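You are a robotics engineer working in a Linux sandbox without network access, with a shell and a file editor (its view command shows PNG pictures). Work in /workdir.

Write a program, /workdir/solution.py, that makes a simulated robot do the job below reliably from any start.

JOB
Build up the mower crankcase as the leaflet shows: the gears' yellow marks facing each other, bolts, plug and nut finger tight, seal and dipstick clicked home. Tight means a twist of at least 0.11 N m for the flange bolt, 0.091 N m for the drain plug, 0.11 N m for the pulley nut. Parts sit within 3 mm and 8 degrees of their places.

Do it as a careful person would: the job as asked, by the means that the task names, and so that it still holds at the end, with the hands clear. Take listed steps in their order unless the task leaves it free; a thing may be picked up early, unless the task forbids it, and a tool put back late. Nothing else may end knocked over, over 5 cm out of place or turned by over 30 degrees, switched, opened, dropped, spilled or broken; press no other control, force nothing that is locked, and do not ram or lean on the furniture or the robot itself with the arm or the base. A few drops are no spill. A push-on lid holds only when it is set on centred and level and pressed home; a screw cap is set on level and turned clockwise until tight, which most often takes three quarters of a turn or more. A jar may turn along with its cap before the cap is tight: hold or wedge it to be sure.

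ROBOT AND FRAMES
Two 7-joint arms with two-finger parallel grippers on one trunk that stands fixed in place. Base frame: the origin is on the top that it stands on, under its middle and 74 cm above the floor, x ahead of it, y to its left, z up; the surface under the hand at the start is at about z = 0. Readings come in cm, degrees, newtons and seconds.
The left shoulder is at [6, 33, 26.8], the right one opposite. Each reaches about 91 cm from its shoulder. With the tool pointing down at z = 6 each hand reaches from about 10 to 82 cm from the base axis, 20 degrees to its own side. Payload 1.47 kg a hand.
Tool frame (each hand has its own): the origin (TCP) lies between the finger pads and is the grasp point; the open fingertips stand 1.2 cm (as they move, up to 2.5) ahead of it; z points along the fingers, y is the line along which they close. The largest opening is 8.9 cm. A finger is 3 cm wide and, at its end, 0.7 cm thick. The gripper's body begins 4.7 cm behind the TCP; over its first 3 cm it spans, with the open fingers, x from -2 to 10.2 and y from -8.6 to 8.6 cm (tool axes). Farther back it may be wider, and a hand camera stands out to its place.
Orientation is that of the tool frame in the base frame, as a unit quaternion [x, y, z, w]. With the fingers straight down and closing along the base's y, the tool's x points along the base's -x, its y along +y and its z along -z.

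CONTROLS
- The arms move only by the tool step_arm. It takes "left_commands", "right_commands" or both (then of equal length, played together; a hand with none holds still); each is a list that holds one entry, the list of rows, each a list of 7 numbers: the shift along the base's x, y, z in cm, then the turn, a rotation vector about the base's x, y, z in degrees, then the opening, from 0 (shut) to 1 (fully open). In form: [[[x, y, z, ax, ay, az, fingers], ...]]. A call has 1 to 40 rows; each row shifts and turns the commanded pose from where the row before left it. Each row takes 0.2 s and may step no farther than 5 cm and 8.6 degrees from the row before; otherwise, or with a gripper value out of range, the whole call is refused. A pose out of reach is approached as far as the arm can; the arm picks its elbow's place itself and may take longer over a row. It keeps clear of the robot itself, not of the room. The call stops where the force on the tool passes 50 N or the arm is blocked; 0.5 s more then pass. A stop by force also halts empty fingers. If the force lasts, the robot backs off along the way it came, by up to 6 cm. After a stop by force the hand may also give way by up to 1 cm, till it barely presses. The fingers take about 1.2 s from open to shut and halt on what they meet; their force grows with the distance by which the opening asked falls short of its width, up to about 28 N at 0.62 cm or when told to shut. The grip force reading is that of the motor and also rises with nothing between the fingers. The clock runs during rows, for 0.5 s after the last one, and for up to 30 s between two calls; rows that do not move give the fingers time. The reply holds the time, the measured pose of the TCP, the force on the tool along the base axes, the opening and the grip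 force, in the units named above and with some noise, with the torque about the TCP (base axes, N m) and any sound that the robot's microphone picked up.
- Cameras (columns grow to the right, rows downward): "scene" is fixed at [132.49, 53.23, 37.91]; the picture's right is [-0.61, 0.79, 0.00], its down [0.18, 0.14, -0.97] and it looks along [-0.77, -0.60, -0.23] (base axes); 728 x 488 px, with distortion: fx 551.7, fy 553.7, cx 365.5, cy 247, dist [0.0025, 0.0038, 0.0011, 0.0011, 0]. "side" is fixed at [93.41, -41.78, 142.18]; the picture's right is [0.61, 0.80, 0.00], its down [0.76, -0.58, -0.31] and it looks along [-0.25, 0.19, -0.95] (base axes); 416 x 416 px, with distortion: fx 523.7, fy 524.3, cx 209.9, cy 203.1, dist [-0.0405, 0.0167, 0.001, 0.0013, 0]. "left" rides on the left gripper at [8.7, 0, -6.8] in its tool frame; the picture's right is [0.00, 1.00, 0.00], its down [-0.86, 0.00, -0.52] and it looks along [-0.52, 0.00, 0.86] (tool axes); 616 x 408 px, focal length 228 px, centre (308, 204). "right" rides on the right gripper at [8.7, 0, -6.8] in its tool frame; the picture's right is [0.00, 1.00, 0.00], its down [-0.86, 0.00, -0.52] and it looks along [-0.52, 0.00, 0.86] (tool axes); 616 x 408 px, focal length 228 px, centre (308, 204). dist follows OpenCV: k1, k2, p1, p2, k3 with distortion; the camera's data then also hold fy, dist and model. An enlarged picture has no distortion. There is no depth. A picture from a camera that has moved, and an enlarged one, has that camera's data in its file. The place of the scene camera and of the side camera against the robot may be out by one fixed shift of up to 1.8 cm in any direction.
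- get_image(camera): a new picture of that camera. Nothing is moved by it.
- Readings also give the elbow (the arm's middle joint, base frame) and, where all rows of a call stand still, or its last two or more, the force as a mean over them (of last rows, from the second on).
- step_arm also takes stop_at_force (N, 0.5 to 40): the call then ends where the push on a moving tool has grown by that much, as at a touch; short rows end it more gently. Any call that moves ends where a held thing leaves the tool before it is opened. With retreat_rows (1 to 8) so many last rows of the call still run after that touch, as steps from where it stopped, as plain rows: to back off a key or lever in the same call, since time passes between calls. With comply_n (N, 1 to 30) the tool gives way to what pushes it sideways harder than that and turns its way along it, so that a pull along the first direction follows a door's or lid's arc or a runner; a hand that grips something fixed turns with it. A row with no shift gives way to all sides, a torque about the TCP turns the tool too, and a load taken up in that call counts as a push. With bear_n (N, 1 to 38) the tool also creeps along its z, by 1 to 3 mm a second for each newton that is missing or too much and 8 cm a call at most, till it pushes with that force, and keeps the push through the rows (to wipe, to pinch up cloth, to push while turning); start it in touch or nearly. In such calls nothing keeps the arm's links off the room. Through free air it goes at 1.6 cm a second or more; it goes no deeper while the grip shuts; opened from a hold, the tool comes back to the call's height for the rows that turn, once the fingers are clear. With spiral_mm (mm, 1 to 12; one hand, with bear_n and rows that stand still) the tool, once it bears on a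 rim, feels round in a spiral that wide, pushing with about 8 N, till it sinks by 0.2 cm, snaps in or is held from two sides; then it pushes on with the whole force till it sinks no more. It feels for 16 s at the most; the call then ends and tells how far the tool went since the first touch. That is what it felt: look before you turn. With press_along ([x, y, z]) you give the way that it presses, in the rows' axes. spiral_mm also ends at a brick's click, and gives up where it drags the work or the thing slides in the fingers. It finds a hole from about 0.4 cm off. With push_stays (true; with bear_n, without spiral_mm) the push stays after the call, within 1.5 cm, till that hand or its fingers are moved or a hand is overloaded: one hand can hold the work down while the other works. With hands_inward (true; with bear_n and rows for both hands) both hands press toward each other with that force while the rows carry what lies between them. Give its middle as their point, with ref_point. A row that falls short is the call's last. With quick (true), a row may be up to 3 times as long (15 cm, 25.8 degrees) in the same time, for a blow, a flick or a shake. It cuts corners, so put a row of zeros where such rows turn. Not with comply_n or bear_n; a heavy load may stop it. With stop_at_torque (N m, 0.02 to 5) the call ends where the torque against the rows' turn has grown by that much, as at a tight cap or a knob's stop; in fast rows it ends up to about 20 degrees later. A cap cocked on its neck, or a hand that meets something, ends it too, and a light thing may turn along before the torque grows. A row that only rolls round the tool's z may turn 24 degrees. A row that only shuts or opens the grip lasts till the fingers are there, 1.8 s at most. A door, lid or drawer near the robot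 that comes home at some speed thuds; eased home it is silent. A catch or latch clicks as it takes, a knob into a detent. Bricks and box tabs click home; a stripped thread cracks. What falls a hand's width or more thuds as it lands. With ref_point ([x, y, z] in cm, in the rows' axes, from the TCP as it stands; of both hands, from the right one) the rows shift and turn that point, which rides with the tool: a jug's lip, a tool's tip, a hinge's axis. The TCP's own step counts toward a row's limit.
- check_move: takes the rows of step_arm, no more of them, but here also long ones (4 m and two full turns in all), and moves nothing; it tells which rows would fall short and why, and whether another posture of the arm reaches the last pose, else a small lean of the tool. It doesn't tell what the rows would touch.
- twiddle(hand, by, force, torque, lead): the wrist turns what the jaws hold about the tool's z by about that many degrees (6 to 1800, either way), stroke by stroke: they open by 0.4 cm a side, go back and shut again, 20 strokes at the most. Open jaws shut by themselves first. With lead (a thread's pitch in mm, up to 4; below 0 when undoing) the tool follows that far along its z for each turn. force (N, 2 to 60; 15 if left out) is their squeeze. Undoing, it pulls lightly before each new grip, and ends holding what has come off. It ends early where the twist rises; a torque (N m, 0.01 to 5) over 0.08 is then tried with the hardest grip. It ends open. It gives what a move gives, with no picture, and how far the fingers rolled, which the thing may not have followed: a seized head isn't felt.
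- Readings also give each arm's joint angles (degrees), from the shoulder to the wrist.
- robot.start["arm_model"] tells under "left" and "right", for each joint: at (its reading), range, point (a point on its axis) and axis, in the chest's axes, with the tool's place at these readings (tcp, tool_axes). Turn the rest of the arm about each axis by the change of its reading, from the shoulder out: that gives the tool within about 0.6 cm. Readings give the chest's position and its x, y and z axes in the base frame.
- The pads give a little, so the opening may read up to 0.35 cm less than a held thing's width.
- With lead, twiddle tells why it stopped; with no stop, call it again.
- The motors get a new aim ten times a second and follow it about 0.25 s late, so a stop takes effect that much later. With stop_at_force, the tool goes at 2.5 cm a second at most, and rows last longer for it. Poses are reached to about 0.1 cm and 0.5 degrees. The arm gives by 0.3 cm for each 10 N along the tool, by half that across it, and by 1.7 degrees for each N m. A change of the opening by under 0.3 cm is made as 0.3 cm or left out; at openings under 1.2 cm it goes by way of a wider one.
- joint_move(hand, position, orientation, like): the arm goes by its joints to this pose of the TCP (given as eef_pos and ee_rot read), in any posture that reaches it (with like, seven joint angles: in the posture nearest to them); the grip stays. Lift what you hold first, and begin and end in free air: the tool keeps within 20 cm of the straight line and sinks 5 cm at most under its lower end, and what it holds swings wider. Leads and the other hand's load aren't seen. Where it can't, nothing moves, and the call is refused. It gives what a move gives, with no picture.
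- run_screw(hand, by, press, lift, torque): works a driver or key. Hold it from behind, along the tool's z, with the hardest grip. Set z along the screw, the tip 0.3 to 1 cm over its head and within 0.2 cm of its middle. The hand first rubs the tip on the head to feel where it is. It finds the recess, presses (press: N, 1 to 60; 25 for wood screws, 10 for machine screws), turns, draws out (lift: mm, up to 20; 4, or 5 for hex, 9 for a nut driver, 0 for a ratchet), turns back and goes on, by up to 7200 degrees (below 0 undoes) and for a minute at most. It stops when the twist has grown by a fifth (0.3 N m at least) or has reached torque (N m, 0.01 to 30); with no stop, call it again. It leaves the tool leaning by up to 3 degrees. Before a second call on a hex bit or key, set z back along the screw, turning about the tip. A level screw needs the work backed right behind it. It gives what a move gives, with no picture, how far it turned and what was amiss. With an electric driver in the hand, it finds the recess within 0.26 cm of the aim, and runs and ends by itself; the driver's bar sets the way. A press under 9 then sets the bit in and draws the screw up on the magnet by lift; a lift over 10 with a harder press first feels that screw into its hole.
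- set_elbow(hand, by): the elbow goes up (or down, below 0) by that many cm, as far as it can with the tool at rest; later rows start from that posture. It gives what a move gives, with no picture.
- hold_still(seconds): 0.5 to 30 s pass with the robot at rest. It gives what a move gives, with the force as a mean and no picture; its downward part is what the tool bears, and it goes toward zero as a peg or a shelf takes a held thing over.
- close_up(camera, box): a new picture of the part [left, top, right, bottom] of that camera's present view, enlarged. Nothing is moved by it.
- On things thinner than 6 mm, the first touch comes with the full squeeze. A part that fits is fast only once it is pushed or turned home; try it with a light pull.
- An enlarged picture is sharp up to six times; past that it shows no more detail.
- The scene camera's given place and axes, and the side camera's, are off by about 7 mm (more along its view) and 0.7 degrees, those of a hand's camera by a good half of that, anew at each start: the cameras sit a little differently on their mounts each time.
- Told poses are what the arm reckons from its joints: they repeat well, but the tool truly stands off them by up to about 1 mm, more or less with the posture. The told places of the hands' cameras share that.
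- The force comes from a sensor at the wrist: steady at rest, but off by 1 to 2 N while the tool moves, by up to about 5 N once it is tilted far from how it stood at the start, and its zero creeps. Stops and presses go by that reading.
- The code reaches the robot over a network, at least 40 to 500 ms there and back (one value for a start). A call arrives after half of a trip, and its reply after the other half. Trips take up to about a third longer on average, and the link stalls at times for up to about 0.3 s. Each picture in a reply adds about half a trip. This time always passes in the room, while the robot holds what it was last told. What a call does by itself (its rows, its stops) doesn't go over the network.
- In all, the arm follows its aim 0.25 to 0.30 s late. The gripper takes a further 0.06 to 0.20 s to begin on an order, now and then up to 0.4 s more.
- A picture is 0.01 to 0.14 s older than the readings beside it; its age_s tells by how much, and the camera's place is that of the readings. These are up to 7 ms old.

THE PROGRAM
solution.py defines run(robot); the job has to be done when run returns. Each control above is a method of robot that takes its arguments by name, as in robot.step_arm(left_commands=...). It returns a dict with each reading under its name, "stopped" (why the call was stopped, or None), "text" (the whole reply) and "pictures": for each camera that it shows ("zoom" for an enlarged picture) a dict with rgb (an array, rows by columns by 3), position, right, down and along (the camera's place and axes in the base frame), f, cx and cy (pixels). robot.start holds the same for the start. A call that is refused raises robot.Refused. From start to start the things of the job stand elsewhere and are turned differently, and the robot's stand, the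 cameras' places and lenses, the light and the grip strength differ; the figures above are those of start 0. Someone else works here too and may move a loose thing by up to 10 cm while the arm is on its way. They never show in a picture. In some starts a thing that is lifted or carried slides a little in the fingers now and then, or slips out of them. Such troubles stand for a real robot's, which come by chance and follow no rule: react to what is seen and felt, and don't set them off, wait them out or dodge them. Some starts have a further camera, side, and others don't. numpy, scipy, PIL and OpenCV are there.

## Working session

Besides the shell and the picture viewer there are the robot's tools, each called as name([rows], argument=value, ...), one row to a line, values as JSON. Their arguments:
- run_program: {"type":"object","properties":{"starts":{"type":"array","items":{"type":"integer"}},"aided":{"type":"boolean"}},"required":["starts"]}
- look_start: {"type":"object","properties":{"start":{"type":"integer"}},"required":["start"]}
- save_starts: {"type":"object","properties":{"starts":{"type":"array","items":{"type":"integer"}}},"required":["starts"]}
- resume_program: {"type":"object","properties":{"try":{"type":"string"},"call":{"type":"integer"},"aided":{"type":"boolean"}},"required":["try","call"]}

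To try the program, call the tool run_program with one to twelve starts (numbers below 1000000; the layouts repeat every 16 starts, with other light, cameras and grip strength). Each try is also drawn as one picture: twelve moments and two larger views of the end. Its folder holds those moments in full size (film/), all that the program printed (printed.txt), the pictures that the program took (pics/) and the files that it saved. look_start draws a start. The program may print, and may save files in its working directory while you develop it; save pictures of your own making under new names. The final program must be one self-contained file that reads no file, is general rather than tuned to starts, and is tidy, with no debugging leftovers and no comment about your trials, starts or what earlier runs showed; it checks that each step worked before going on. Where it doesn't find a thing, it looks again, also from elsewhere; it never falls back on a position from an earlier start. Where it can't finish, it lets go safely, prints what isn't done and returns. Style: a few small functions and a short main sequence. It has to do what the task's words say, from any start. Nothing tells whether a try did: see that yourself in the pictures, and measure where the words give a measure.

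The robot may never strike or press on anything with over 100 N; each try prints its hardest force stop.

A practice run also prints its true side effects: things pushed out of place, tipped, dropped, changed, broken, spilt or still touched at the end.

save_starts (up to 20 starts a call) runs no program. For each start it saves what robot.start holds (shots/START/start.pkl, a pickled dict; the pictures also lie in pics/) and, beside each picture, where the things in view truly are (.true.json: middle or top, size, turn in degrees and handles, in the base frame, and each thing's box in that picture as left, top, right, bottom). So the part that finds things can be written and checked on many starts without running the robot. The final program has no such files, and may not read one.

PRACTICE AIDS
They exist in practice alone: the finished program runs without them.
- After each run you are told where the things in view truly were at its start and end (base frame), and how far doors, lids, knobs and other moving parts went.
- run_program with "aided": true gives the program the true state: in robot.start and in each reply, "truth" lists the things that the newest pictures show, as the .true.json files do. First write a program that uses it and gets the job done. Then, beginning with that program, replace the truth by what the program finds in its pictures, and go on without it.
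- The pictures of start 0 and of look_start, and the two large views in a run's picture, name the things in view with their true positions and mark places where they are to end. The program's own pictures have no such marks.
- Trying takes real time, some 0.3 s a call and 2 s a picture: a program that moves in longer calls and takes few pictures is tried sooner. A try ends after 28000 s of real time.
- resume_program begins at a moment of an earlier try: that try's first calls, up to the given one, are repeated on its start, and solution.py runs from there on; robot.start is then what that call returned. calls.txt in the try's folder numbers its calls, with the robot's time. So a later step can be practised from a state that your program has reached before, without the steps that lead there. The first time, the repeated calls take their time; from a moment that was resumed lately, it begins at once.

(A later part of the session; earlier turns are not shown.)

```bash
cd /workdir && cat src/f_bench.py src/g_grasps.py
```

```text
# ---------------------------------------------------------------- the bench

class Bench:
    """Both hands, the case, the parts that lie about and those that are built in."""

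    def __init__(self, robot):
        readings = dict(robot.start)
        self.hands = [Hand(robot, name, readings) for name in ('left', 'right')]
        self.case, self.loose, self.built, self.tried = shift(50), [], [], []
        self.ground, self.strays, self.before = Relief(self.case), itertools.cycle((0, -3, 1.5)), None

    @property
    def holder(self):
        """The hand that holds a part, if any."""
        return next((hand for hand in self.hands if hand.load), None)

    def relief(self, without=None):
        return self.ground.with_parts(thing for thing in self.loose + self.built if thing is not without)

    def setbacks(self, pose):
        """What it costs to reach again for a place where a grasp has failed."""
        return 1.5 * sum(norm(pose[:3, 3] - other[:3, 3]) < 1 and np.vdot(pose[:3, :3], other[:3, :3]) > 2.88
                         for other in self.tried)

    def other(self, hand):
        return self.hands[hand is self.hands[0]]

    def park(self, hand):
        if hand.aim[1, 3] * hand.side < 47 or hand.aim[2, 3] < 25:
            hand.travel(downward((44, 48 * hand.side, 30), 180), self.relief())

    def bring(self, hand, goal):
        """Takes the hand to the goal after the other one has made room."""
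        self.park(self.other(hand))
        relief = self.relief()
        for stop in self.detour(hand, goal, relief) if hand.load and hand.load.part.radius < 4 else ():
            hand.travel(stop, relief)
        hand.travel(goal, relief)

    def detour(self, hand, goal, relief):
        """Poses on the way to the goal that keep a held part from passing over more of the case than it must."""
        start, end = (carry(inv(self.case) @ pose, hand.load.middle)[:2] for pose in (hand.aim, goal))
        corners = list(itertools.product((-9, 9), (-13, 13)))
        gates = [(-9, end[1]), (9, end[1]), (end[0], -13), (end[0], 13)]
        poses = {place: shift(*self.case[:3, :3] @ [*(place - end), 2]) @ goal for place in corners + gates}
        toll = {place: 1 + 3 * strain(hand, pose) + 99 * (relief.clearance(pose, hand.points()) < 1.5)
                for place, pose in poses.items()}

        def cost(way):
            line = dotted([start, *way, end], 0.5)[:, :2]
            return 0.5 * (np.abs(line) < (6.5, 10)).all(1).sum() + 0.06 * len(line) + sum(map(toll.get, way))
        ways = [(), *((place,) for place in poses), *itertools.product(corners, gates)]
        return [poses[place] for place in min(ways, key=cost)]

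    def sight(self, hand, place):
        """The case's pose as it shows round this place from where the hand now stands."""
        top = ([Thing(Part('case', '', CASE, pieces=[CASE.marks[:, :3]]), self.case)]
               + [thing for thing in self.built if thing.part in (GASKET, COVER)])[-1]
        near = carry(top.pose, top.part.shape.marks[:, :3])
        view = hand.look(near[np.argsort(norm((near - place)[:, :2]))[:len(near) // 3]], 0.3)
        if hand.load:
            view.blind |= view.silhouette(carry(hand.pose, hand.load.points), 3)
        expected = hand.case @ inv(self.case) @ top.pose
        seen, score = fit(top.part.shape, expected, [view], (.1, .1, .02, 0, 0, .1), shift(*place))
        return seen @ inv(expected) @ hand.case if score > 0.4 else hand.case

    def get_bearings(self):
        """Finds the case and, on it, how each camera really sits on its hand."""
        for hand in self.hands:
            for x, y, z in ((44, 5, 32), (41, -3, 35), (47, 10, 30)):
                self.bring(hand, downward((x, y * hand.side, z), 180, 15))
                view = hand.look(box_corners(50, 0, 12, 24, 0) + RIM * Z)
                case = scan(CASE, [shift(50) @ turn(Z, yaw) for yaw in range(-12, 13, 3)], view, 16, 0.3)[0]
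                views = [(hand.pose, view)]
                for place, yaw in (((0, 0, 24), 90), ((0, 0, 24), 270), ((-3, 20 * hand.side, 28), 180)):
                    self.bring(hand, downward(carry(case, place), yaw))
                    views.append((hand.pose, hand.look(carry(case, CASE.marks[:, :3]), 1.5)))
                camera, case, error = calibrate(views, case)
                if error < 1.5:
                    break
            else:
                raise Failure('the crankcase was not found')
            hand.camera, hand.case, self.case, self.ground = camera, case, case, Relief(case)

    def survey(self):
        """Looks the whole board over, each time from other places, and notes where the loose parts lie."""
        views, board = [], carry(self.case, np.mgrid[-15:16, -40:41, 1:2].reshape(3, -1).T)
        stray = next(self.strays)
        for hand in sorted(self.hands, key=lambda hand: abs(hand.aim[1, 3])):
            tiles = []
            for x, y in ((11, 11), (-8, 11), (-8, 35), (10, 35)):
                middle = carry(self.case, (x + stray, (y + stray) * hand.side, 0))
                self.bring(hand, downward(middle + (-7, 0, 32), 180, 15))
                tiles.append(hand.look(box_corners(*middle[:2], 12, 15, 0), 0))
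            wood = [view.sample(tints(view), view.project(board[view.shows(board)])[None])[0] for view in tiles]
            for view in tiles:
                view.wood = hand.wood = np.median(np.vstack(wood), 0)
            views += tiles
        wanted = [part for part in KIT if sum(thing.part is part for thing in self.built) < part.count]
        self.loose = [thing for thing in self.loose if thing.on_case] + inventory(views, self.case, wanted)

    def overview(self, hand):
        """A picture of the whole case, always from the same place."""
        hand.grip(2)
        self.bring(hand, downward(carry(self.case, (-8, 0, 30)), 180, 15))
        return hand.look(carry(self.case, box_corners(-2.5, 0, 10, 10, 0) + RIM * Z))

    def memorise(self):
        """Keeps a picture of the case as it is now."""
        hand = min(self.hands, key=lambda hand: abs(hand.aim[1, 3]))
        self.before = hand, self.overview(hand)

    def fallen(self, part):
        """What has turned up on the case since it was memorised, taken to be this part, or None."""
        hand, before = self.before
        view = self.overview(hand)
        within = np.any([view.silhouette(carry(self.case, box_corners(*box))) for box in CASE_BOXES], 0)
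        found = [pixels for pixels, _, radius in patches(view, changes(before, view) & within) if radius > 0.6]
        if not found:
            return None
        middle, _ = cv2.minEnclosingCircle(np.float32(np.argwhere(max(found, key=np.sum))[:, ::-1]))
        sight = np.array([view.ray(middle, z) for z in np.arange(RIM + 7, 5, -0.1)])
        relief = self.ground.with_parts(self.built)
        return Thing(part, shift(*sight[np.argmax(relief.above(sight) < 0)]), float(part in SMALL))

    def viewpoints(self, thing):
        """A hand and two poses for it, from which its camera sees the thing from above and aslant."""
        relief, around, heights = self.relief(), self.relief(thing), np.arange(6, 25, 2) + 1.5 * thing.part.radius
        for limit, height, hiding, lean in itertools.product((0.5, 9), heights, (0.1, 0.4), (0, 15)):
            for hand in sorted(self.hands, key=lambda hand: -hand.side * thing.middle[1]):
                now, points = heading(-hand.aim[:3, 0]), gripper(hand.gap)
                leaning = shift(*thing.middle) @ turn(np.cross(hand.outward(thing.middle), Z), lean)
                for yaw in sorted(range(0, 360, 30), key=lambda yaw: abs(wrap(yaw - now))):
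                    aslant = leaning @ downward(height * Z, yaw)
                    poses = [aslant @ turn(Y, 10) @ shift(-8), aslant]
                    if all(around.hidden(thing, (pose @ hand.camera)[:3, 3]) < hiding
                           and relief.clearance(pose, points) > 2 and strain(hand, pose) < limit for pose in poses):
                        return hand, poses
        raise OutOfSight(f'no hand gets near the {thing.part.name}')

    def regard(self, thing, margin):
        """Two close views of the thing, and the hand that took them."""
        hand, poses = self.viewpoints(thing)
        views = []
        for pose in poses:
            self.bring(hand, pose)
            views.append(hand.look(thing.points, margin))
        return hand, views

    def inspect(self, thing):
        """Replaces a loose thing by what a close look from two sides shows round it; gives what is at its place."""
        try:
            hand, views = self.regard(thing, 2.5)
        except OutOfSight:
            return None
        finally:
            self.loose.remove(thing)
        if thing.on_case:
            seen = [found for found in hunt(thing, views) if found.score > 0.45]
        else:
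            masks = free_colours(views[0], self.case, [other for other in self.loose if other.part not in SMALL])
            seen = [found for part in (SMALL if thing.part in SMALL else [thing.part])
                    for found in candidates(part, views, masks[part.colour], hand.case, thing.pose)]
        away = {found: norm((found.middle - thing.middle)[:2]) for found in seen}
        seen.sort(key=lambda found: 0.03 * away[found] + 0.05 * (tilt(found.pose) > 150) - found.score)
        kept = [found for found in seen if away[found] < 2.5 and found.score > 0.33][:1]
        for found in seen if thing.part in SMALL and not thing.on_case else ():
            if found.score > 0.45 and not any(found.overlaps(other) or found.gap_to(other) < 0.5 for other in kept):
                kept.append(found)
        for found in kept:
            level(found, views)
        self.loose = [other for other in self.loose if not any(map(other.same, kept))] + kept
        return kept[0] if kept and away[kept[0]] < 2.5 else None

    def promise(self, thing):
        """How much is to be hoped from going for this thing next."""
        return thing.score - 0.5 * sum(norm(pose[:3, 3] - thing.middle) < 5 for pose in self.tried)

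    def find(self, part):
        """A loose part of this kind, freshly seen, with its neighbours known."""
        for _ in range(3):
            for _ in range(12):
                likely = [thing for thing in self.loose if (part in SMALL if thing.vague else thing.part is part)]
                found = likely and self.inspect(max(likely, key=self.promise))
                if found and found.part is part:
                    for other in [other for other in self.loose if other.vague and other.gap_to(found) < 2.5]:
                        if other in self.loose:
                            self.inspect(other)
                    return min((thing for thing in self.loose if thing.part is part and not thing.vague),
                               key=lambda thing: norm(thing.middle - found.middle))
            self.survey()
            self.loose += filter(None, [self.fallen(part)])
        raise Failure(f'the {part.name} is nowhere to be seen')


# ---------------------------------------------------------------- grasps

class Grasp:
    """Where the tool stands in a part's frame, the width that it closes on, and how poor a hold that is."""

    def __init__(self, tool, width, cost=0.0):
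        self.tool, self.width, self.cost = tool, width, cost


ROUND, FLATS = range(0, 360, 15), range(0, 360, 60)
# From above: the width, the lowest and the highest place for the fingertips, and the tool's yaws.
HANDLES = {
    CRANK_GEAR: (2.9, 1.1, 1.3, ROUND), CAMSHAFT: (1.4, 4.2, 4.8, ROUND), SPOOL: (1.24, 0.5, 1.0, ROUND),
    GOVERNOR_GEAR: (3.9, 0.25, 0.5, np.arange(0, 360, 22.5)), THRUST_WASHER: (3.4, -0.3, 0, ROUND),
    BEARING: (4.0, 0.6, 0.75, ROUND), DOWEL: (1.0, 1.5, 1.8, ROUND), COVER: (4.4, 2.0, 2.3, (0, 180)),
    BOLT: (1.3, 2.9, 3.05, FLATS), SEAL: (3.2, 0.4, 0.55, ROUND), DIPSTICK: (2.0, 4.5, 5.0, ROUND),
    PLUG: (1.6, 1.25, 1.5, FLATS), PULLEY: (5.4, 0.15, 1.3, ROUND), PULLEY_WASHER: (2.96, -0.2, 0, ROUND),
    NUT: (1.64, 0.3, 0.55, FLATS)}
# By the lower end, which leaves the top to the other hand: the width and how far up the pads may come.
STEMS = {BOLT: (0.76, 2.45), DOWEL: (1.0, 1.2), DIPSTICK: (0.4, 3.25), PLUG: (0.94, 0.78), SPOOL: (1.8, 0.7)}


def top_grasps(part):
    width, lowest, highest, yaws = HANDLES[part]
    for yaw, share in itertools.product(yaws, (0, 0.5, 1)):
        tips = lowest + share * (highest - lowest)
        yield Grasp(downward((*(CRANK if part is COVER else (0, 0)), tips + fingertip(width)), yaw), width, 0.6 * share)


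def stem_grasps(thing):
    """Grasps by the lower end of a part that lies on its side, with its top away from the camera, or on its head."""
    width, station = STEMS[thing.part]
    for flip in [np.eye(4)] + [thing.part.flip] * (thing.part is DOWEL):
        pose = thing.pose @ flip
        lean = tilt(pose)
        for yaw in ROUND if lean > 150 else ():
            yield Grasp(flip @ turn(Z, yaw) @ shift(z=station - fingertip(width)), width)
        for angle, roll, depth in itertools.product({max(lean, 72), 72, 81, 90, 100, 110}, (0, -10, 10, -22, 22),
                                                    (0.8, 0.6, 0.45, 0.3, 0.2)):
            margin = 1.55 + thing.part.radius * abs(np.tan(np.radians(angle - 90)))
            if abs(angle - lean) < 35 and angle < 115:
                tool = downward((0, 0, station), heading(-pose[2, :2]) + roll, -angle)
                yield Grasp(flip @ tool @ shift(margin, 0, depth - fingertip(width)), width,
                            0.01 * (abs(angle - 90) + abs(roll)) + 0.005 * abs(angle - lean) + 0.25 / depth)


def loose_grasps(thing):
    """Any grasps from above on two spots that face each other, good enough to lay a part elsewhere."""
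    along, points = heading(thing.pose[:3, 2]), thing.points
    lying = thing.part in STEMS and 45 < tilt(thing.pose) < 135
    yaws = range(0, 360, 15 if not lying else 90 if thing.part is DOWEL else 180)
    for yaw, roll, slide, depth in itertools.product(yaws, (0, -12, 12, -24, 24) if lying else (0,),
                                                     np.arange(-3, 3.1, 0.4), (0.7, 0.9, 1.1, 1.35, 1.7)):
        tool = downward(thing.middle, along + yaw) @ turn(X, roll * (yaw % 180 == 0)) @ turn(Y, roll * (yaw % 180 > 0))
        tool = tool @ shift(slide, 0, carry(inv(tool), points)[:, 2].min() + depth)
        local = carry(inv(tool), points)
        held = local[(np.abs(local[:, 0]) < 1.55) & (local[:, 2] < 0.35)]
        if len(held) < 10:
            continue
        one, other = (held[side * held[:, 1] > (side * held[:, 1]).max() - 0.04].mean(0) for side in (1, -1))
        (x, y, z), (dx, width, dz) = (one + other) / 2, one - other
        lever = norm(carry(inv(tool), thing.middle) - (x, y, z))
        if np.hypot(dx, dz) < 0.15 * width < 1.1 and abs(x) < 1.2 and z < -0.17 and lever < 1.8:
            cost = 0.004 * abs(wrap(yaw, 180)) + 0.01 * abs(roll) + 0.2 * (abs(x) + lever) - 0.15 / z
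            yield Grasp(inv(thing.pose) @ tool @ shift(0, y, -fingertip(width)), width, cost)


def strain(hand, pose):
    """How awkward it is for the arm to stand here and a little higher; infinite if it cannot."""
    joints = hand.joints_for(pose)
    if joints is None or hand.joints_for(shift(z=5) @ pose) is None:
        return np.inf
    sunk = max(joints[1] - 44 - 0.25 * max(joints[0], 20), 0) * (joints[0] > 0)
    return 0.02 * max(joints[1] - 45, 0) + 0.12 * sunk + 0.002 * abs(joints[6]) + 0.02 * max(abs(joints[6]) - 150, 0)


def pick_options(bench, thing, grasps):
    """The grasps that have room round the thing, each with a hand and an opening, the best first."""
    relief, options = bench.relief(thing), []
    for grasp in grasps:
        pose = shift(z=0.2 * (thing.part.height < 0.35)) @ thing.pose @ grasp.tool
        for spare in (1.4, 0.9, 0.5):
            room = relief.leeway(pose, gripper(grasp.width + spare, grasp.width)) if tilt(pose) > 130 else -1
            if room >= 0:
                cost = grasp.cost + 0.12 / (min(room, spare / 2) + 0.04) + bench.setbacks(pose)
                options.append((cost, grasp, grasp.width + spare))
    best = {}
    for cost, grasp, opening in sorted(options, key=lambda option: option[0]):
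        best.setdefault(grasp, (cost, opening))
    options = [(cost + strain(hand, thing.pose @ grasp.tool), hand, grasp, opening)
               for grasp, (cost, opening) in itertools.islice(best.items(), 80) for hand in bench.hands]
    return sorted((option for option in options if option[0] < np.inf), key=lambda option: option[0])


def placing(bench, hand, seat, grasp):
    """The best way for this hand to seat a part held so: its cost, the part's pose, and how far it has to drop."""
    relief, points, options = bench.relief().grown(0.1), gripper(grasp.width + 0.6, grasp.width), []
    for pose in seat.poses(hand.case):
        tool = pose @ grasp.tool
        drop = max(0.1 - relief.clearance(tool, points), 0)
        if drop < seat.drop:
            room = relief.leeway(shift(z=drop) @ tool, points)
            options.append((drop + 0.1 / (room + 0.1) + strain(hand, shift(z=drop) @ tool), pose, drop))
    return min(options, key=lambda option: option[0], default=(np.inf, None, 0))
```

```bash
cd /workdir && cat src/h_handling.py src/i_gasket.py
```

```text
# ---------------------------------------------------------------- picking, passing on, laying down

def measure(hand):
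    """Finds how the held part now lies in the fingers."""
    part, tool = hand.load.part, hand.pose
    view = hand.look(carry(tool, hand.load.points), 0.9)
    pose, pads = hand.held, tool @ shift(z=fingertip(hand.gap) - 0.4)
    if part.period == 60:
        pose = orient(part, fit(part.shape, pose, [view], (.1, .05, .15, 1, 3, 3), pads)[0], [view])
    near = fit(part.shape, pose, [view], (.08, .05, .15, 1.5, 3, 3), pads)
    far = fit(part.shape, pose, [view], (.25, .1, .5, 4, 10, 6), pads, searches=2)
    pose, score = far if far[1] > near[1] + 0.04 else near
    if score < 0.3:
        raise Failure(f'the {part.name} is not seen in the fingers')
    hand.load = Thing(part, inv(tool) @ (orient(part, pose, [view]) if part.flat else pose), score)


def close_on(hand, thing, width):
    """Shuts the fingers; the rubber seal is only pinched, so that it stays round."""
    hand.grip(width - 0.4 if thing.part is SEAL else 0)
    gap = hand.gap
    if not max(0.85 * width - 0.35, 0.08) < gap < 1.17 * width + 0.3:
        hand.grip(gap + 1)
        raise Failure(f'the fingers closed to {gap:.2f} cm on the {thing.part.name}')
    hand.load = Thing(thing.part, inv(hand.pose) @ thing.pose)


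def release(hand, spare=0.7):
    hand.load = None
    hand.grip(hand.gap + spare)


def confirm(hand, thing):
    """A last look at a thing that is about to be taken; it may have been moved."""
    view = hand.look(thing.points, 1.2)
    pose, score = fit(thing.part.shape, thing.pose, [view], (.12, .12, .03, .5, .5, 1.5))
    if score < 0.35 or norm(offset(thing.pose, pose)[:3]) > 0.5:
        raise Failure(f'the {thing.part.name} is not where it was seen')
    thing.pose = pose


def reach_for(hand, thing, grasp):
    if hand.feel(thing.pose @ grasp.tool) > 0.25:
        raise Failure(f'the fingers met something on the way to the {thing.part.name}')


def pick(bench, thing, hand, grasp, opening):
    """Takes a loose thing and lifts it; the try counts as a setback until the thing is seen in the fingers."""
    bench.tried.append(thing.pose @ grasp.tool)
    hand.grip(opening)
    bench.bring(hand, thing.pose @ grasp.tool @ shift(z=-3.5))
    if bench.relief(thing).hidden(thing, (hand.pose @ hand.camera)[:3, 3]) < 0.35:
        confirm(hand, thing)
    reach_for(hand, thing, grasp)
    close_on(hand, thing, grasp.width)
    bench.loose.remove(thing)
    hand.source = thing.pose
    hand.go(shift(z=4) @ hand.aim, 0.8)
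    measure(hand)
    bench.tried.pop()


def taking(giver, part, outward):
    """The best grasp by the top, the camera outward, on a part that the giver holds by its stem."""
    def cost(grasp):
        x, _, z = carry(inv(giver) @ part.pose @ grasp.tool, np.vstack(fingers(grasp.width)[::len(FINGER)])).T
        room = max(-1.55 - x[z < 2.6].max(initial=-9), z.min() - 2.5)
        return grasp.cost + 10 * max(0.25 - room, 0) - 5 * (part.pose @ grasp.tool)[:3, 0] @ outward
    return min(top_grasps(part.part), key=cost)


def meeting(bench, giver, taker):
    """Where to pass a part held by its stem, both hands leaning alike: the giver's pose and the taker's outside."""
    relief, lean = bench.relief().grown(1), (180 - tilt(giver.load.pose)) / 2
    outward = turn(X, taker.side * -lean)[:3, 1] * taker.side
    for y, z, x in itertools.product(np.array([20, 26, -20, -26]) * giver.side, (9, 12, 15, 18, 22, 27, 32), (0, -5, 5)):
        pose = shift(*carry(bench.case, (x, y, z))) @ turn(X, -giver.side * lean) @ downward((0, 0, 0), -90 * giver.side)
        part = Thing(giver.load.part, pose @ giver.load.pose)
        stand = part.pose @ taking(pose, part, outward).tool
        if all(relief.clearance(at, gripper(3)) > 2 and strain(hand, at) < 0.7
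               for hand, at in ((giver, pose), (taker, stand), (taker, stand @ shift(z=-10)))):
            return pose, outward
    raise Failure('the hands find no place to meet')


def pass_on(bench, giver):
    """The other hand takes the part by its top; gives that hand."""
    taker, part = bench.other(giver), giver.load.part
    if part is DOWEL and giver.load.pose[0, 2] > 0.5:
        giver.load.pose = giver.load.pose @ part.flip
    pose, outward = meeting(bench, giver, taker)
    bench.bring(giver, pose)
    thing = Thing(part, giver.held)
    grasp = taking(giver.pose, thing, outward)
    taker.grip(grasp.width + 2)
    taker.travel(thing.pose @ grasp.tool @ shift(z=-10), bench.relief())
    measure(giver)
    thing.pose = taker.case @ inv(giver.case) @ giver.held
    taker.go(thing.pose @ grasp.tool @ shift(z=-3), 2)
    view, pads = taker.look(thing.points, 1.2), taker.case @ inv(giver.case) @ giver.pose
    for piece in fingers(giver.gap)[::len(FINGER)]:
        view.blind |= view.silhouette(carry(pads, piece), 2) & ~view.silhouette(thing.points[-len(thing.points) // 2:])
    for spread in ((.15, .15, .15, 1, 3, 1), (.1, .1, .1, 2, 2, 2)):
        thing.pose = fit(part.shape, orient(part, thing.pose, [view]), [view], spread, frame(thing.middle, pads[:3, :3]))[0]
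    grasp = taking(pads, thing, outward)
    taker.go(thing.pose @ grasp.tool @ shift(z=-2), 1, rest=0)
    reach_for(taker, thing, grasp)
    close_on(taker, thing, grasp.width)
    taker.source = giver.source
    release(giver, 1.8)
    giver.back_off(9)
    taker.back_off(3)
    measure(taker)
    return taker


def resting_place(bench, hand):
    """A tool pose that lays the held part where both hands reach it, else where it came from.

    It is to stand upright if it can, else to lie with its top towards the robot.
    """
    part, relief, points, ways = hand.load.part, bench.relief().grown(1), hand.points(), []
    lies = part in STEMS and (tilt(hand.load.pose) < 160 or part in (BOLT, DIPSTICK, PLUG))
    for yaw, pitch in itertools.product(range(0, 360, 30), (0, -20, 20, -35, 35, -50, 50)):
        tool = downward((0, 0, 0), yaw, pitch)
        pose = tool @ hand.load.pose
        cost = abs(pitch) + 0.2 * abs(wrap(heading(pose[:3, 2]) - 180)) if lies else min(tilt(pose), 180 - tilt(pose))
        step = [*-carry(pose, part.middle)[:2], BOARD + 0.03 - carry(tool, points)[:, 2].min()]
        ways.append((cost + 0.1 * abs(wrap(yaw - 180)), shift(*step) @ tool))
    around = np.vstack([ring(share * (part.shape.size / 2 + 0.5), BOARD)[::10] for share in (0.3, 0.65, 1)])
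    spots = [carry(bench.case, (x, y * side, 0)) * [1, 1, 0]
             for x in np.arange(-10, 11, 2.5) for y in np.arange(17, 38, 2.5) for side in (1, -1)]
    spots = [spot for spot in spots if abs(relief.above(around + spot)).max() < 0.1]
    spots.sort(key=lambda spot: norm(spot - 47 * X) + 0.4 * abs(spot[1] - hand.aim[1, 3]))
    for (_, tool), spot in itertools.product(sorted(ways, key=lambda way: way[0]), spots[:25]):
        pose = shift(*spot) @ tool
        if relief.clearance(pose, points) > 0 and strain(hand, pose) < 0.8 and part is not COVER:
            return pose
    return hand.source @ inv(hand.load.pose)


def lay_down(bench, hand):
    pose = resting_place(bench, hand)
    bench.bring(hand, shift(z=2) @ pose)
    hand.feel(shift(z=-0.2) @ pose, 0.25)
    thing = Thing(hand.load.part, hand.held)
    release(hand, 1.5)
    thing.pose = shift(z=-bench.relief().above(thing.points).min()) @ thing.pose
    bench.loose.append(thing)
    hand.rise(5)


def shove(bench, thing):
    """Pushes a thing out of a tight spot with the shut fingers; tells whether there was a way to."""
    relief, shut, options = bench.relief(thing), gripper(0), []
    height = thing.points[:, 2].min() + 0.25 + fingertip(0)
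    for angle, yaw, aside in itertools.product(range(0, 360, 15), range(0, 360, 90), (0, -0.8, 0.8)):
        way = turn(Z, angle)[:3, 0]
        behind = ((thing.middle - thing.points) @ way).max() + (1.1 if yaw % 180 else 2.0)
        start = downward((*(thing.middle - behind * way + aside * np.cross(Z, way))[:2], height), angle + yaw)
        steps = [shift(*far * way) for far in np.linspace(0, 3, 9)]
        if all(relief.clearance(step @ start, shut) > 0.05 and relief.clearance(step, thing.points) > -0.3
               for step in steps):
            around = carry(shift(*thing.middle + 2.6 * way), np.vstack([ring(r, 0)[::20] for r in (1.5, 2.2, 3)]))
            cost = 4 * (relief.above(around) < 0).mean() + 0.3 * abs(aside) + bench.setbacks(start)
            cost += 0.12 / (max(relief.leeway(start, shut), 0) + 0.04)
            options += [(cost + strain(hand, start), hand, start, steps[-1] @ start) for hand in bench.hands]
    cost, hand, start, end = min(options, key=lambda option: option[0], default=(np.inf, None, None, None))
    if cost < np.inf:
        bench.tried.append(start)
        hand.grip(0)
        bench.bring(hand, shift(z=3) @ start)
        if hand.feel(start) < 0.25:
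            hand.feel(end, 0.3)
            thing.pose = shift(*0.8 * (hand.pose - start)[:3, 3] * [1, 1, 0]) @ thing.pose
        hand.rise(4)
    return cost < np.inf


def fetch(bench, seat):
    """Picks a part for the seat; gives the hand that holds it by its top, or None if it had to be laid better first."""
    thing, part, ways = bench.find(seat.part), seat.part, []
    if part in (DOWEL, NUT) and tilt(thing.pose) > 90:
        thing.pose = thing.pose @ part.flip
    if tilt(thing.pose) < 48:
        ways = [(cost + placing(bench, hand, seat, grasp)[0] - 2.5, None, hand, grasp, opening) for
                cost, hand, grasp, opening in pick_options(bench, thing, top_grasps(part))[:160 // len(seat.yaws)]]
    elif part in STEMS:
        takers = [hand for hand in bench.hands if placing(bench, hand, seat, next(top_grasps(part)))[0] < np.inf]
        ways = [(cost, pass_on, hand, grasp, opening) for cost, hand, grasp, opening
                in pick_options(bench, thing, stem_grasps(thing)) if bench.other(hand) in takers]
    if all(way[0] > 2.5 for way in ways):
        ways += [(cost + 1.5, lay_down, *how) for cost, *how in pick_options(bench, thing, loose_grasps(thing))]
    cost, then, *how = min(ways, key=lambda way: way[0], default=(np.inf, None))
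    if cost > 4.5 and part is not CAMSHAFT and shove(bench, thing):
        return None
    if cost == np.inf:
        bench.tried.append(thing.pose)
        raise Failure(f'the fingers have no room at the {part.name}')
    pick(bench, thing, *how)
    return then(bench, how[0]) if then else how[0]


# ---------------------------------------------------------------- the gasket, which may only be held by its faces

HOOK_PITCH, HOOK_GAP = 36, 1.0


def edge_grip(end, roll, pitch=0, gap=0.2):
    """The tool, in the gasket's frame, with its lower pad at the lower edge of an end band."""
    return (turn(Z, end) @ shift(y=-8.77) @ turn(X, -90 - pitch)
            @ shift(0, -gap / 2, 0.45 - fingertip(gap)) @ turn(Z, roll))


def take_gasket(bench, seat):
    """Slides one finger under an end of the gasket that stands free, shuts on its faces and lifts it level."""
    thing, options = bench.find(GASKET), []
    relief = bench.relief(thing)
    for hand, end, roll in itertools.product(bench.hands, (0, 180), (0, 180)):
        hooked = thing.pose @ edge_grip(end, roll, HOOK_PITCH, HOOK_GAP)
        room = relief.leeway(shift(z=0.15) @ hooked, gripper(HOOK_GAP))
        cost = min(strain(hand, shift(z=1) @ pose @ edge_grip(end, roll)) for pose in seat.poses(hand.case))
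        if room >= 0.2:
            options.append((cost + strain(hand, hooked) - room - 0.2 * hooked[0, 0], hand, end, roll))
    cost, hand, end, roll = min(options, key=lambda option: option[0], default=(np.inf, None, 0, 0))
    if cost == np.inf:
        raise Failure('no finger gets under the gasket')
    inward = (thing.pose @ turn(Z, end))[:3, 1] * [1, 1, 0]
    hand.grip(HOOK_GAP)
    bench.bring(hand, shift(*3 * Z - 1.5 * inward) @ thing.pose @ edge_grip(end, roll, HOOK_PITCH, HOOK_GAP))
    confirm(hand, thing)
    hooked = thing.pose @ edge_grip(end, roll, HOOK_PITCH, HOOK_GAP)
    hand.feel(shift(*0.4 * Z - 1.2 * inward) @ hooked)
    hand.feel(shift(*-0.2 * Z - 1.2 * inward) @ hooked, 0.1, 3)
    higher = hand.pose[2, 3] + 0.07 - hooked[2, 3]
    hand.feel(shift(*higher * Z + (0.1 - 1.4 * higher) * inward) @ hooked, 0.3)
    hand.opening = 0
    hand.rows([np.r_[-0.07 * Z, 0, 0, 0]] * 3 + [np.zeros(6)] * 2)
    hand.go(shift(z=6) @ thing.pose @ edge_grip(end, roll), 0.4)
    if hand.gap < 0.08:
        raise Failure('the fingers missed the gasket')
    hand.load, hand.source = Thing(GASKET, inv(edge_grip(end, roll))), thing.pose
    bench.loose.remove(thing)
    return hand


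def greenness(pose, view):
    """The share of the gasket's band that looks green if it lies at this pose."""
    band = carry(pose, dotted(rounded_box(5.06, 8.41, 2.5, 0.2), 0.3)[:, :3])
    return view.sample(np.float32(colours(view)['green']), view.project(band[view.shows(band)])[None]).mean()


def watch(hand, watcher):
    """Finds how the gasket lies in the fingers with the other hand's camera."""
    tool = watcher.case @ inv(hand.case) @ hand.pose
    view = watcher.look(carry(tool, hand.load.points), 1.5)
    fits = [fit(GASKET.shape, tool @ hand.load.pose, [view], (size, .05, size, 1, 6 * size, .5), tool, 2)
            for size in (0.15, 0.4, 0.8)]
    pose, score = max(fits, key=lambda found: found[1] + greenness(found[0], view))
    if score > 0.35 and greenness(pose, view) > 0.6:
        hand.load = Thing(GASKET, inv(tool) @ pose, score)


def lay_gasket(bench, hand, seat):
    """Sets the gasket on the dowels, its far end on the rim, and draws the lower finger out."""
    watcher = bench.other(hand)
    pose = min(seat.poses(hand.case), key=lambda pose: strain(hand, shift(z=1) @ pose @ inv(hand.load.pose)))
    tool = pose @ inv(hand.load.pose)
    pose = shift(z=0.47) @ nudge(pose, np.r_[0, 0, 0, 2.5 * np.cross(Z, tool[:3, 2])])
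    bench.bring(hand, shift(z=seat.top + 1.5 - RIM) @ tool)
    seat.served = True
    hand.feel(shift(z=1.6) @ pose @ inv(hand.load.pose))
    watcher.travel(downward(carry(bench.case, (-7, 0, 28)), 180, 15), bench.relief())
    for height in (1.3, 0):
        watch(hand, watcher)
        hand.feel(shift(z=height) @ pose @ inv(hand.load.pose), 0.15, 4)
    release(hand, 0.35)
    hand.back_off(4)
    bench.park(watcher)
```

```bash
cd /workdir && cat src/j_building.py src/z_main.py
```

```text
# ---------------------------------------------------------------- building in

class Seat:
    """Where a part belongs.

    entry: the height at which it starts to meet its mate. top: the height at which it is clear of everything.
    free: the height down to which it goes before it has to be pressed or screwed. lead: its thread's pitch in mm.
    snaps: whether it clicks home. sunk: how much of it is then hard to see. yaws: the turns in which it may sit.
    drop: how far it may slide down by itself where the hand cannot follow.
    """

    def __init__(self, part, place, z, entry, top=None, free=None, lead=0, snaps=False, sunk=0.0,
                 yaws=range(0, 360, 30), drop=0.5):
        self.part, self.place, self.entry, self.top = part, np.array([*place, z]), entry, top or entry
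        self.free, self.lead, self.snaps, self.yaws, self.drop = free or z, lead, snaps, yaws, drop
        self.shape = part.shape.upper(sunk - 0.01)
        self.served, self.fast = False, not (lead or snaps)

    def poses(self, case):
        return [case @ shift(*self.place) @ turn(Z, yaw) for yaw in self.yaws]


SHAFT_END = CRANK_STEPS[-1][1]
SEATS = [
    Seat(CRANK_GEAR, CRANK, 7.63, 9.4, SHAFT_END, yaws=[0], drop=2),
    Seat(CAMSHAFT, CAM_BORE, 4.95, 6.8, 7.2, sunk=2.7, yaws=[0]),
    Seat(GOVERNOR_GEAR, GOVERNOR_PIN, 7.6, 10.25, yaws=np.arange(0, 360, 22.5)),
    Seat(SPOOL, GOVERNOR_PIN, 9.0, 10.25),
    Seat(THRUST_WASHER, CRANK, 9.43, 13.5, SHAFT_END, drop=1.5),
    Seat(BEARING, CRANK, 9.63, 13.5, SHAFT_END, free=12.95),
    *[Seat(DOWEL, hole, 8.5, RIM, free=8.95, sunk=2.0) for hole in DOWEL_HOLES],
    Seat(GASKET, (0, 0), RIM, 10.9, SHAFT_END, yaws=[0, 180]),
    Seat(COVER, (0, 0), LID, 11.0, SHAFT_END, yaws=[0]),
    *[Seat(BOLT, hole, 8.7, 11.28, free=9.5, lead=1.25, sunk=2.58) for hole in BOLT_HOLES],
    Seat(SEAL, CRANK, 12.13, 13.5, SHAFT_END, free=12.9, snaps=True, sunk=0.65),
    Seat(DIPSTICK, DIPSTICK_HOLE, 7.74, 11.78, free=8.4, snaps=True, sunk=4.04),
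    Seat(PLUG, DRAIN_HOLE, 11.13, 12.03, free=11.8, lead=1.25, sunk=0.9),
    Seat(PULLEY, CRANK, 13.5, 15.5, SHAFT_END, yaws=[0]),
    Seat(PULLEY_WASHER, CRANK, 15.5, SHAFT_END, drop=0.8),
    Seat(NUT, CRANK, 15.8, SHAFT_END, free=16.8, lead=1.5)]
TWIST = 0.18


def line_up(bench, hand, seat):
    """Brings the held part to just over its mate; gives the height to which the hand can take it."""
    _, pose, drop = placing(bench, hand, seat, Grasp(inv(hand.load.pose), hand.gap + 0.2))
    if pose is None:
        raise Failure(f'the {seat.part.name} lies badly in the fingers')
    bench.bring(hand, shift(z=seat.top + 0.9 - pose[2, 3]) @ pose @ inv(hand.load.pose))
    seat.served, hand.snapped = True, False
    measure(hand)
    lowest = max(seat.free, pose[2, 3] + drop)
    pose = bench.sight(hand, pose[:3, 3]) @ inv(hand.case) @ pose
    for height in sorted({seat.top + 0.25, seat.entry + 0.6, seat.entry + 0.2}, reverse=True):
        if lowest < height < hand.held[2, 3] - 0.2:
            hand.feel(shift(z=height - pose[2, 3]) @ pose @ inv(hand.load.pose))
    return lowest


def lower(hand, seat, lowest):
    """Takes the held part down, feeling round where it stands on a rim; tells whether it got there."""
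    for force in (5, 6, 12):
        beyond = 0.03 * force if lowest == seat.free else 0
        hand.sink(max(hand.held[2, 3] - lowest, 0) + beyond, force)
        if hand.held[2, 3] < lowest + 0.2:
            break
        if force < 7:
            hand.rows([np.zeros(6)] * 3, bear_n=8, spiral_mm=3, press_along=[0, 0, -1])
    measure(hand)
    return hand.held[2, 3] < lowest + 0.25


def screw_in(hand, seat):
    """Turns the part between the fingers until it is tight."""
    for _ in range(4):
        reply = hand.call('twiddle', hand=hand.name, by=1800, force=15, torque=TWIST, lead=seat.lead)
        hand.aim, hand.opening = hand.pose, hand.gap
        seat.fast = 'rose to the torque' in reply['text']
        if seat.fast or reply['stopped']:
            break


def wring(hand):
    """Works a tight part in by twisting it to and fro under a push, which makes the arm give way outwards."""
    hand.grip(0)
    for force, times in ((8, 1), (12, 2)):
        rows = np.outer(([5] * 4 + [-5] * 8 + [5] * 4) * times, [0, 0, 0, 0, 0, 1.0])
        rows[:4, :3] = -0.0025 * force * hand.outward(hand.pose[:3, 3])
        hand.rows(rows, bear_n=force, press_along=[0, 0, -1], comply_n=2)


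def leave(hand, seat):
    """Screws or wrings in the part that is between the fingers, if it needs that, and lets go."""
    hand.load = None
    seat.fast |= seat.snaps and hand.snapped
    if seat.part is DOWEL:
        wring(hand)
    screw_in(hand, seat) if seat.lead else release(hand)
    hand.rise(4)


def deliver(bench, seat):
    """Fetches the part and leaves it in its seat."""
    if seat.part is GASKET:
        return lay_gasket(bench, bench.holder or take_gasket(bench, seat), seat)
    hand = next(filter(None, (fetch(bench, seat) for _ in range(4))), None)
    if hand is None:
        raise Failure(f'the {seat.part.name} lies badly')
    for _ in range(3):
        if lower(hand, seat, line_up(bench, hand, seat)):
            return leave(hand, seat)
        hand.rise(seat.top + 1.5 - hand.held[2, 3], 0.5)
        measure(hand)
    raise Failure(f'the {seat.part.name} does not go in')


def examine(bench, seat):
    """The part as it is seen in its seat, or None."""
    part = seat.part
    hand, views = bench.regard(Thing(part, seat.poses(bench.case)[0]), 2)
    seen, pose = [], seat.poses(hand.case)[0]
    leans = [turn(turn(Z, way)[:3, 0], 6) for way in range(0, 360, 60) if part in (DOWEL, SEAL)]
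    for height, lean in itertools.product(np.arange(0, seat.entry + 0.4 - pose[2, 3], 0.3), [np.eye(4), *leans]):
        guess = shift(z=height) @ pose @ lean
        found, score = fit(seat.shape, orient(part, guess, views) if part.period == 60 else guess, views,
                           (.05, .05, .15, 2, 2, 3), searches=2)
        found = orient(part, found, views) if part.mark else found
        seen.append(Thing(part, bench.case @ inv(hand.case) @ found, score - 0.02 * height))
    best = max(seen, key=lambda thing: thing.score)
    if part is GASKET and greenness(hand.case @ inv(bench.case) @ best.pose, views[0]) < 0.5:
        return None
    return best if best.score > 0.35 else None


def misfit(bench, seat, thing):
    """How far the part is from home, as a share of what is allowed."""
    home = min(seat.poses(bench.case), key=lambda pose: abs(offset(pose, thing.pose)[5]))
    x, y, z = thing.middle - carry(home, seat.part.middle)
    yaw = offset(home, thing.pose)[5] * (len(seat.yaws) <= 2)
    return max(np.hypot(x, y) / 0.3, abs(z) / 0.25, abs(yaw) / 8, tilt(thing.pose) / min(8, 12 / seat.part.radius))


# For pressing with the fingertips: the opening and the places on the part's top.
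PRESSES = {GOVERNOR_GEAR: (1.2, [(0, 0)]), GASKET: (1.3, DOWEL_HOLES), COVER: (3.4, [CRANK])}


def press(bench, seat, thing, forces):
    """Pushes the part down with the fingertips, leaning the hand where the shaft's end would meet its palm."""
    gap, places = PRESSES.get(seat.part, (2.3 if tuple(seat.place[:2]) == CRANK else 0, [(0, 0)]))
    relief, points = bench.relief(), gripper(gap)
    for place in places:
        top = carry(bench.case, seat.place + [*place, seat.part.height])
        poses = [downward(top, yaw, pitch) @ shift(1.25 * np.sign(pitch), 0, -fingertip(gap))
                 for yaw in range(0, 360, 30) for pitch in (0, 34)]
        options = [(strain(hand, pose) + 0.02 * (180 - tilt(pose)), hand, pose) for pose in poses
                   if relief.clearance(shift(z=0.15) @ pose, points) > 0 for hand in bench.hands]
        cost, hand, pose = min(options, key=lambda option: option[0], default=(np.inf, None, None))
        if cost == np.inf:
            raise Failure(f'there is no room to press the {seat.part.name}')
        pose, above = hand.case @ inv(bench.case) @ pose, thing.points[:, 2].max() - top[2] + 1
        hand.grip(gap)
        bench.bring(hand, shift(z=max(above, seat.top + 1 - top[2])) @ pose)
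        hand.feel(shift(z=above - 0.7) @ pose)
        hand.snapped = False
        for force in forces:
            if not hand.snapped:
                hand.push(np.clip(hand.pose[2, 3] - pose[2, 3], 0, above), force)
                hand.go(shift(z=hand.pose[2, 3] - pose[2, 3] + 0.4) @ pose, 0.5)
        seat.fast |= seat.snaps and (hand.snapped or max(forces) > 40)
        hand.rise(max(4, seat.top + 1 - top[2]))


def regrip(bench, seat, thing):
    """Takes hold of the part in its seat once more, to screw or wring it in further."""
    for _, hand, grasp, opening in pick_options(bench, thing, top_grasps(seat.part)):
        bench.tried.append(thing.pose @ grasp.tool)
        hand.grip(opening)
        bench.bring(hand, thing.pose @ grasp.tool @ shift(z=-3.5))
        reach_for(hand, Thing(seat.part, bench.sight(hand, thing.middle) @ inv(bench.case) @ thing.pose), grasp)
        return leave(hand, seat)
    raise Failure(f'the fingers have no room at the {seat.part.name}')


def mend(bench, seat, thing, count):
    """Goes on with a part that is in its seat but not home, harder each time; in the end it is to be put in anew."""
    if seat.lead or seat.part is DOWEL:
        regrip(bench, seat, thing)
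    elif seat.snaps:
        press(bench, seat, thing, (40, 40, 55) if count else (40, 40))
    elif seat.part is BEARING:
        press(bench, seat, thing, (40, 55) if count > 1 else (40,))
    elif count % 3 < 2:
        press(bench, seat, thing, (30,) if count % 3 else (15,))
    else:
        seat.served = False
        bench.loose.append(thing)


# ---------------------------------------------------------------- the job

def recover(bench):
    """After a failure: both hands draw back, and what they hold is laid down, except for the gasket."""
    for hand in sorted(bench.hands, key=lambda hand: hand.load is not None):
        hand.aim = hand.pose
        if hand.gap < 0.08:
            hand.load = None
        if hand.pose[2, 3] < 24:
            hand.move(shift(z=4) @ hand.aim if hand.load or tilt(hand.aim) > 150 else hand.aim @ shift(z=-4), 1.0)
    for hand in bench.hands:
        if hand.load and hand.load.part is not GASKET:
            lay_down(bench, hand)


def trace(bench, seat, in_seat):
    """Looks for a lost part on the case and on the board; in_seat tells whether it may have fallen into place."""
    thing = bench.fallen(seat.part)
    seat.served = in_seat and bool(thing) and norm((thing.middle - carry(bench.case, seat.place))[:2]) < 1.2
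    if not seat.served:
        bench.loose += filter(None, [thing])
        bench.survey()


def check(bench, seat, count):
    """Looks at the part in its seat, which has been done count times before; mends it unless it is home."""
    thing = examine(bench, seat)
    if thing is None:
        return trace(bench, seat, False)
    bench.loose = [other for other in bench.loose if not other.same(thing)]
    if seat.fast and misfit(bench, seat, thing) < (0.7 if count < 2 else 1):
        return thing
    return mend(bench, seat, thing, count)


def install(bench, seat):
    """Builds one part in and goes on with it until it is seen to be home."""
    trouble, counts, bench.before = None, itertools.count(), None
    for attempt in range(14):
        try:
            if trouble:
                recover(bench)
            if bench.before is None:
                bench.memorise()
            elif isinstance(trouble, Slip) or trouble and attempt % 3 == 2 and not (seat.served or bench.holder):
                trace(bench, seat, True)
            trouble = None
            if not seat.served:
                deliver(bench, seat)
            thing = check(bench, seat, next(counts))
            if thing:
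                return bench.built.append(thing)
        except Failure as failure:
            trouble, seat.served = failure, seat.served and not bench.holder
            print(f'{failure}; trying again')
    raise Failure(f'the {seat.part.name} could not be built in')


def retire(bench):
    """Sets down whatever is still held and takes both hands away."""
    with contextlib.suppress(Failure):
        recover(bench)
    for hand in bench.hands:
        with contextlib.suppress(Failure):
            if hand.load:
                hand.sink(hand.pose[2, 3])
                release(hand)
                hand.back_off(4)
            bench.park(hand)


def run(robot):
    bench = Bench(robot)
    try:
        bench.get_bearings()
        bench.survey()
        for seat in SEATS:
            install(bench, seat)
    except Failure as failure:
        print(f'Stopped: {failure}. Not done:', ', '.join(seat.part.name for seat in SEATS[len(bench.built):]))
    retire(bench)
```

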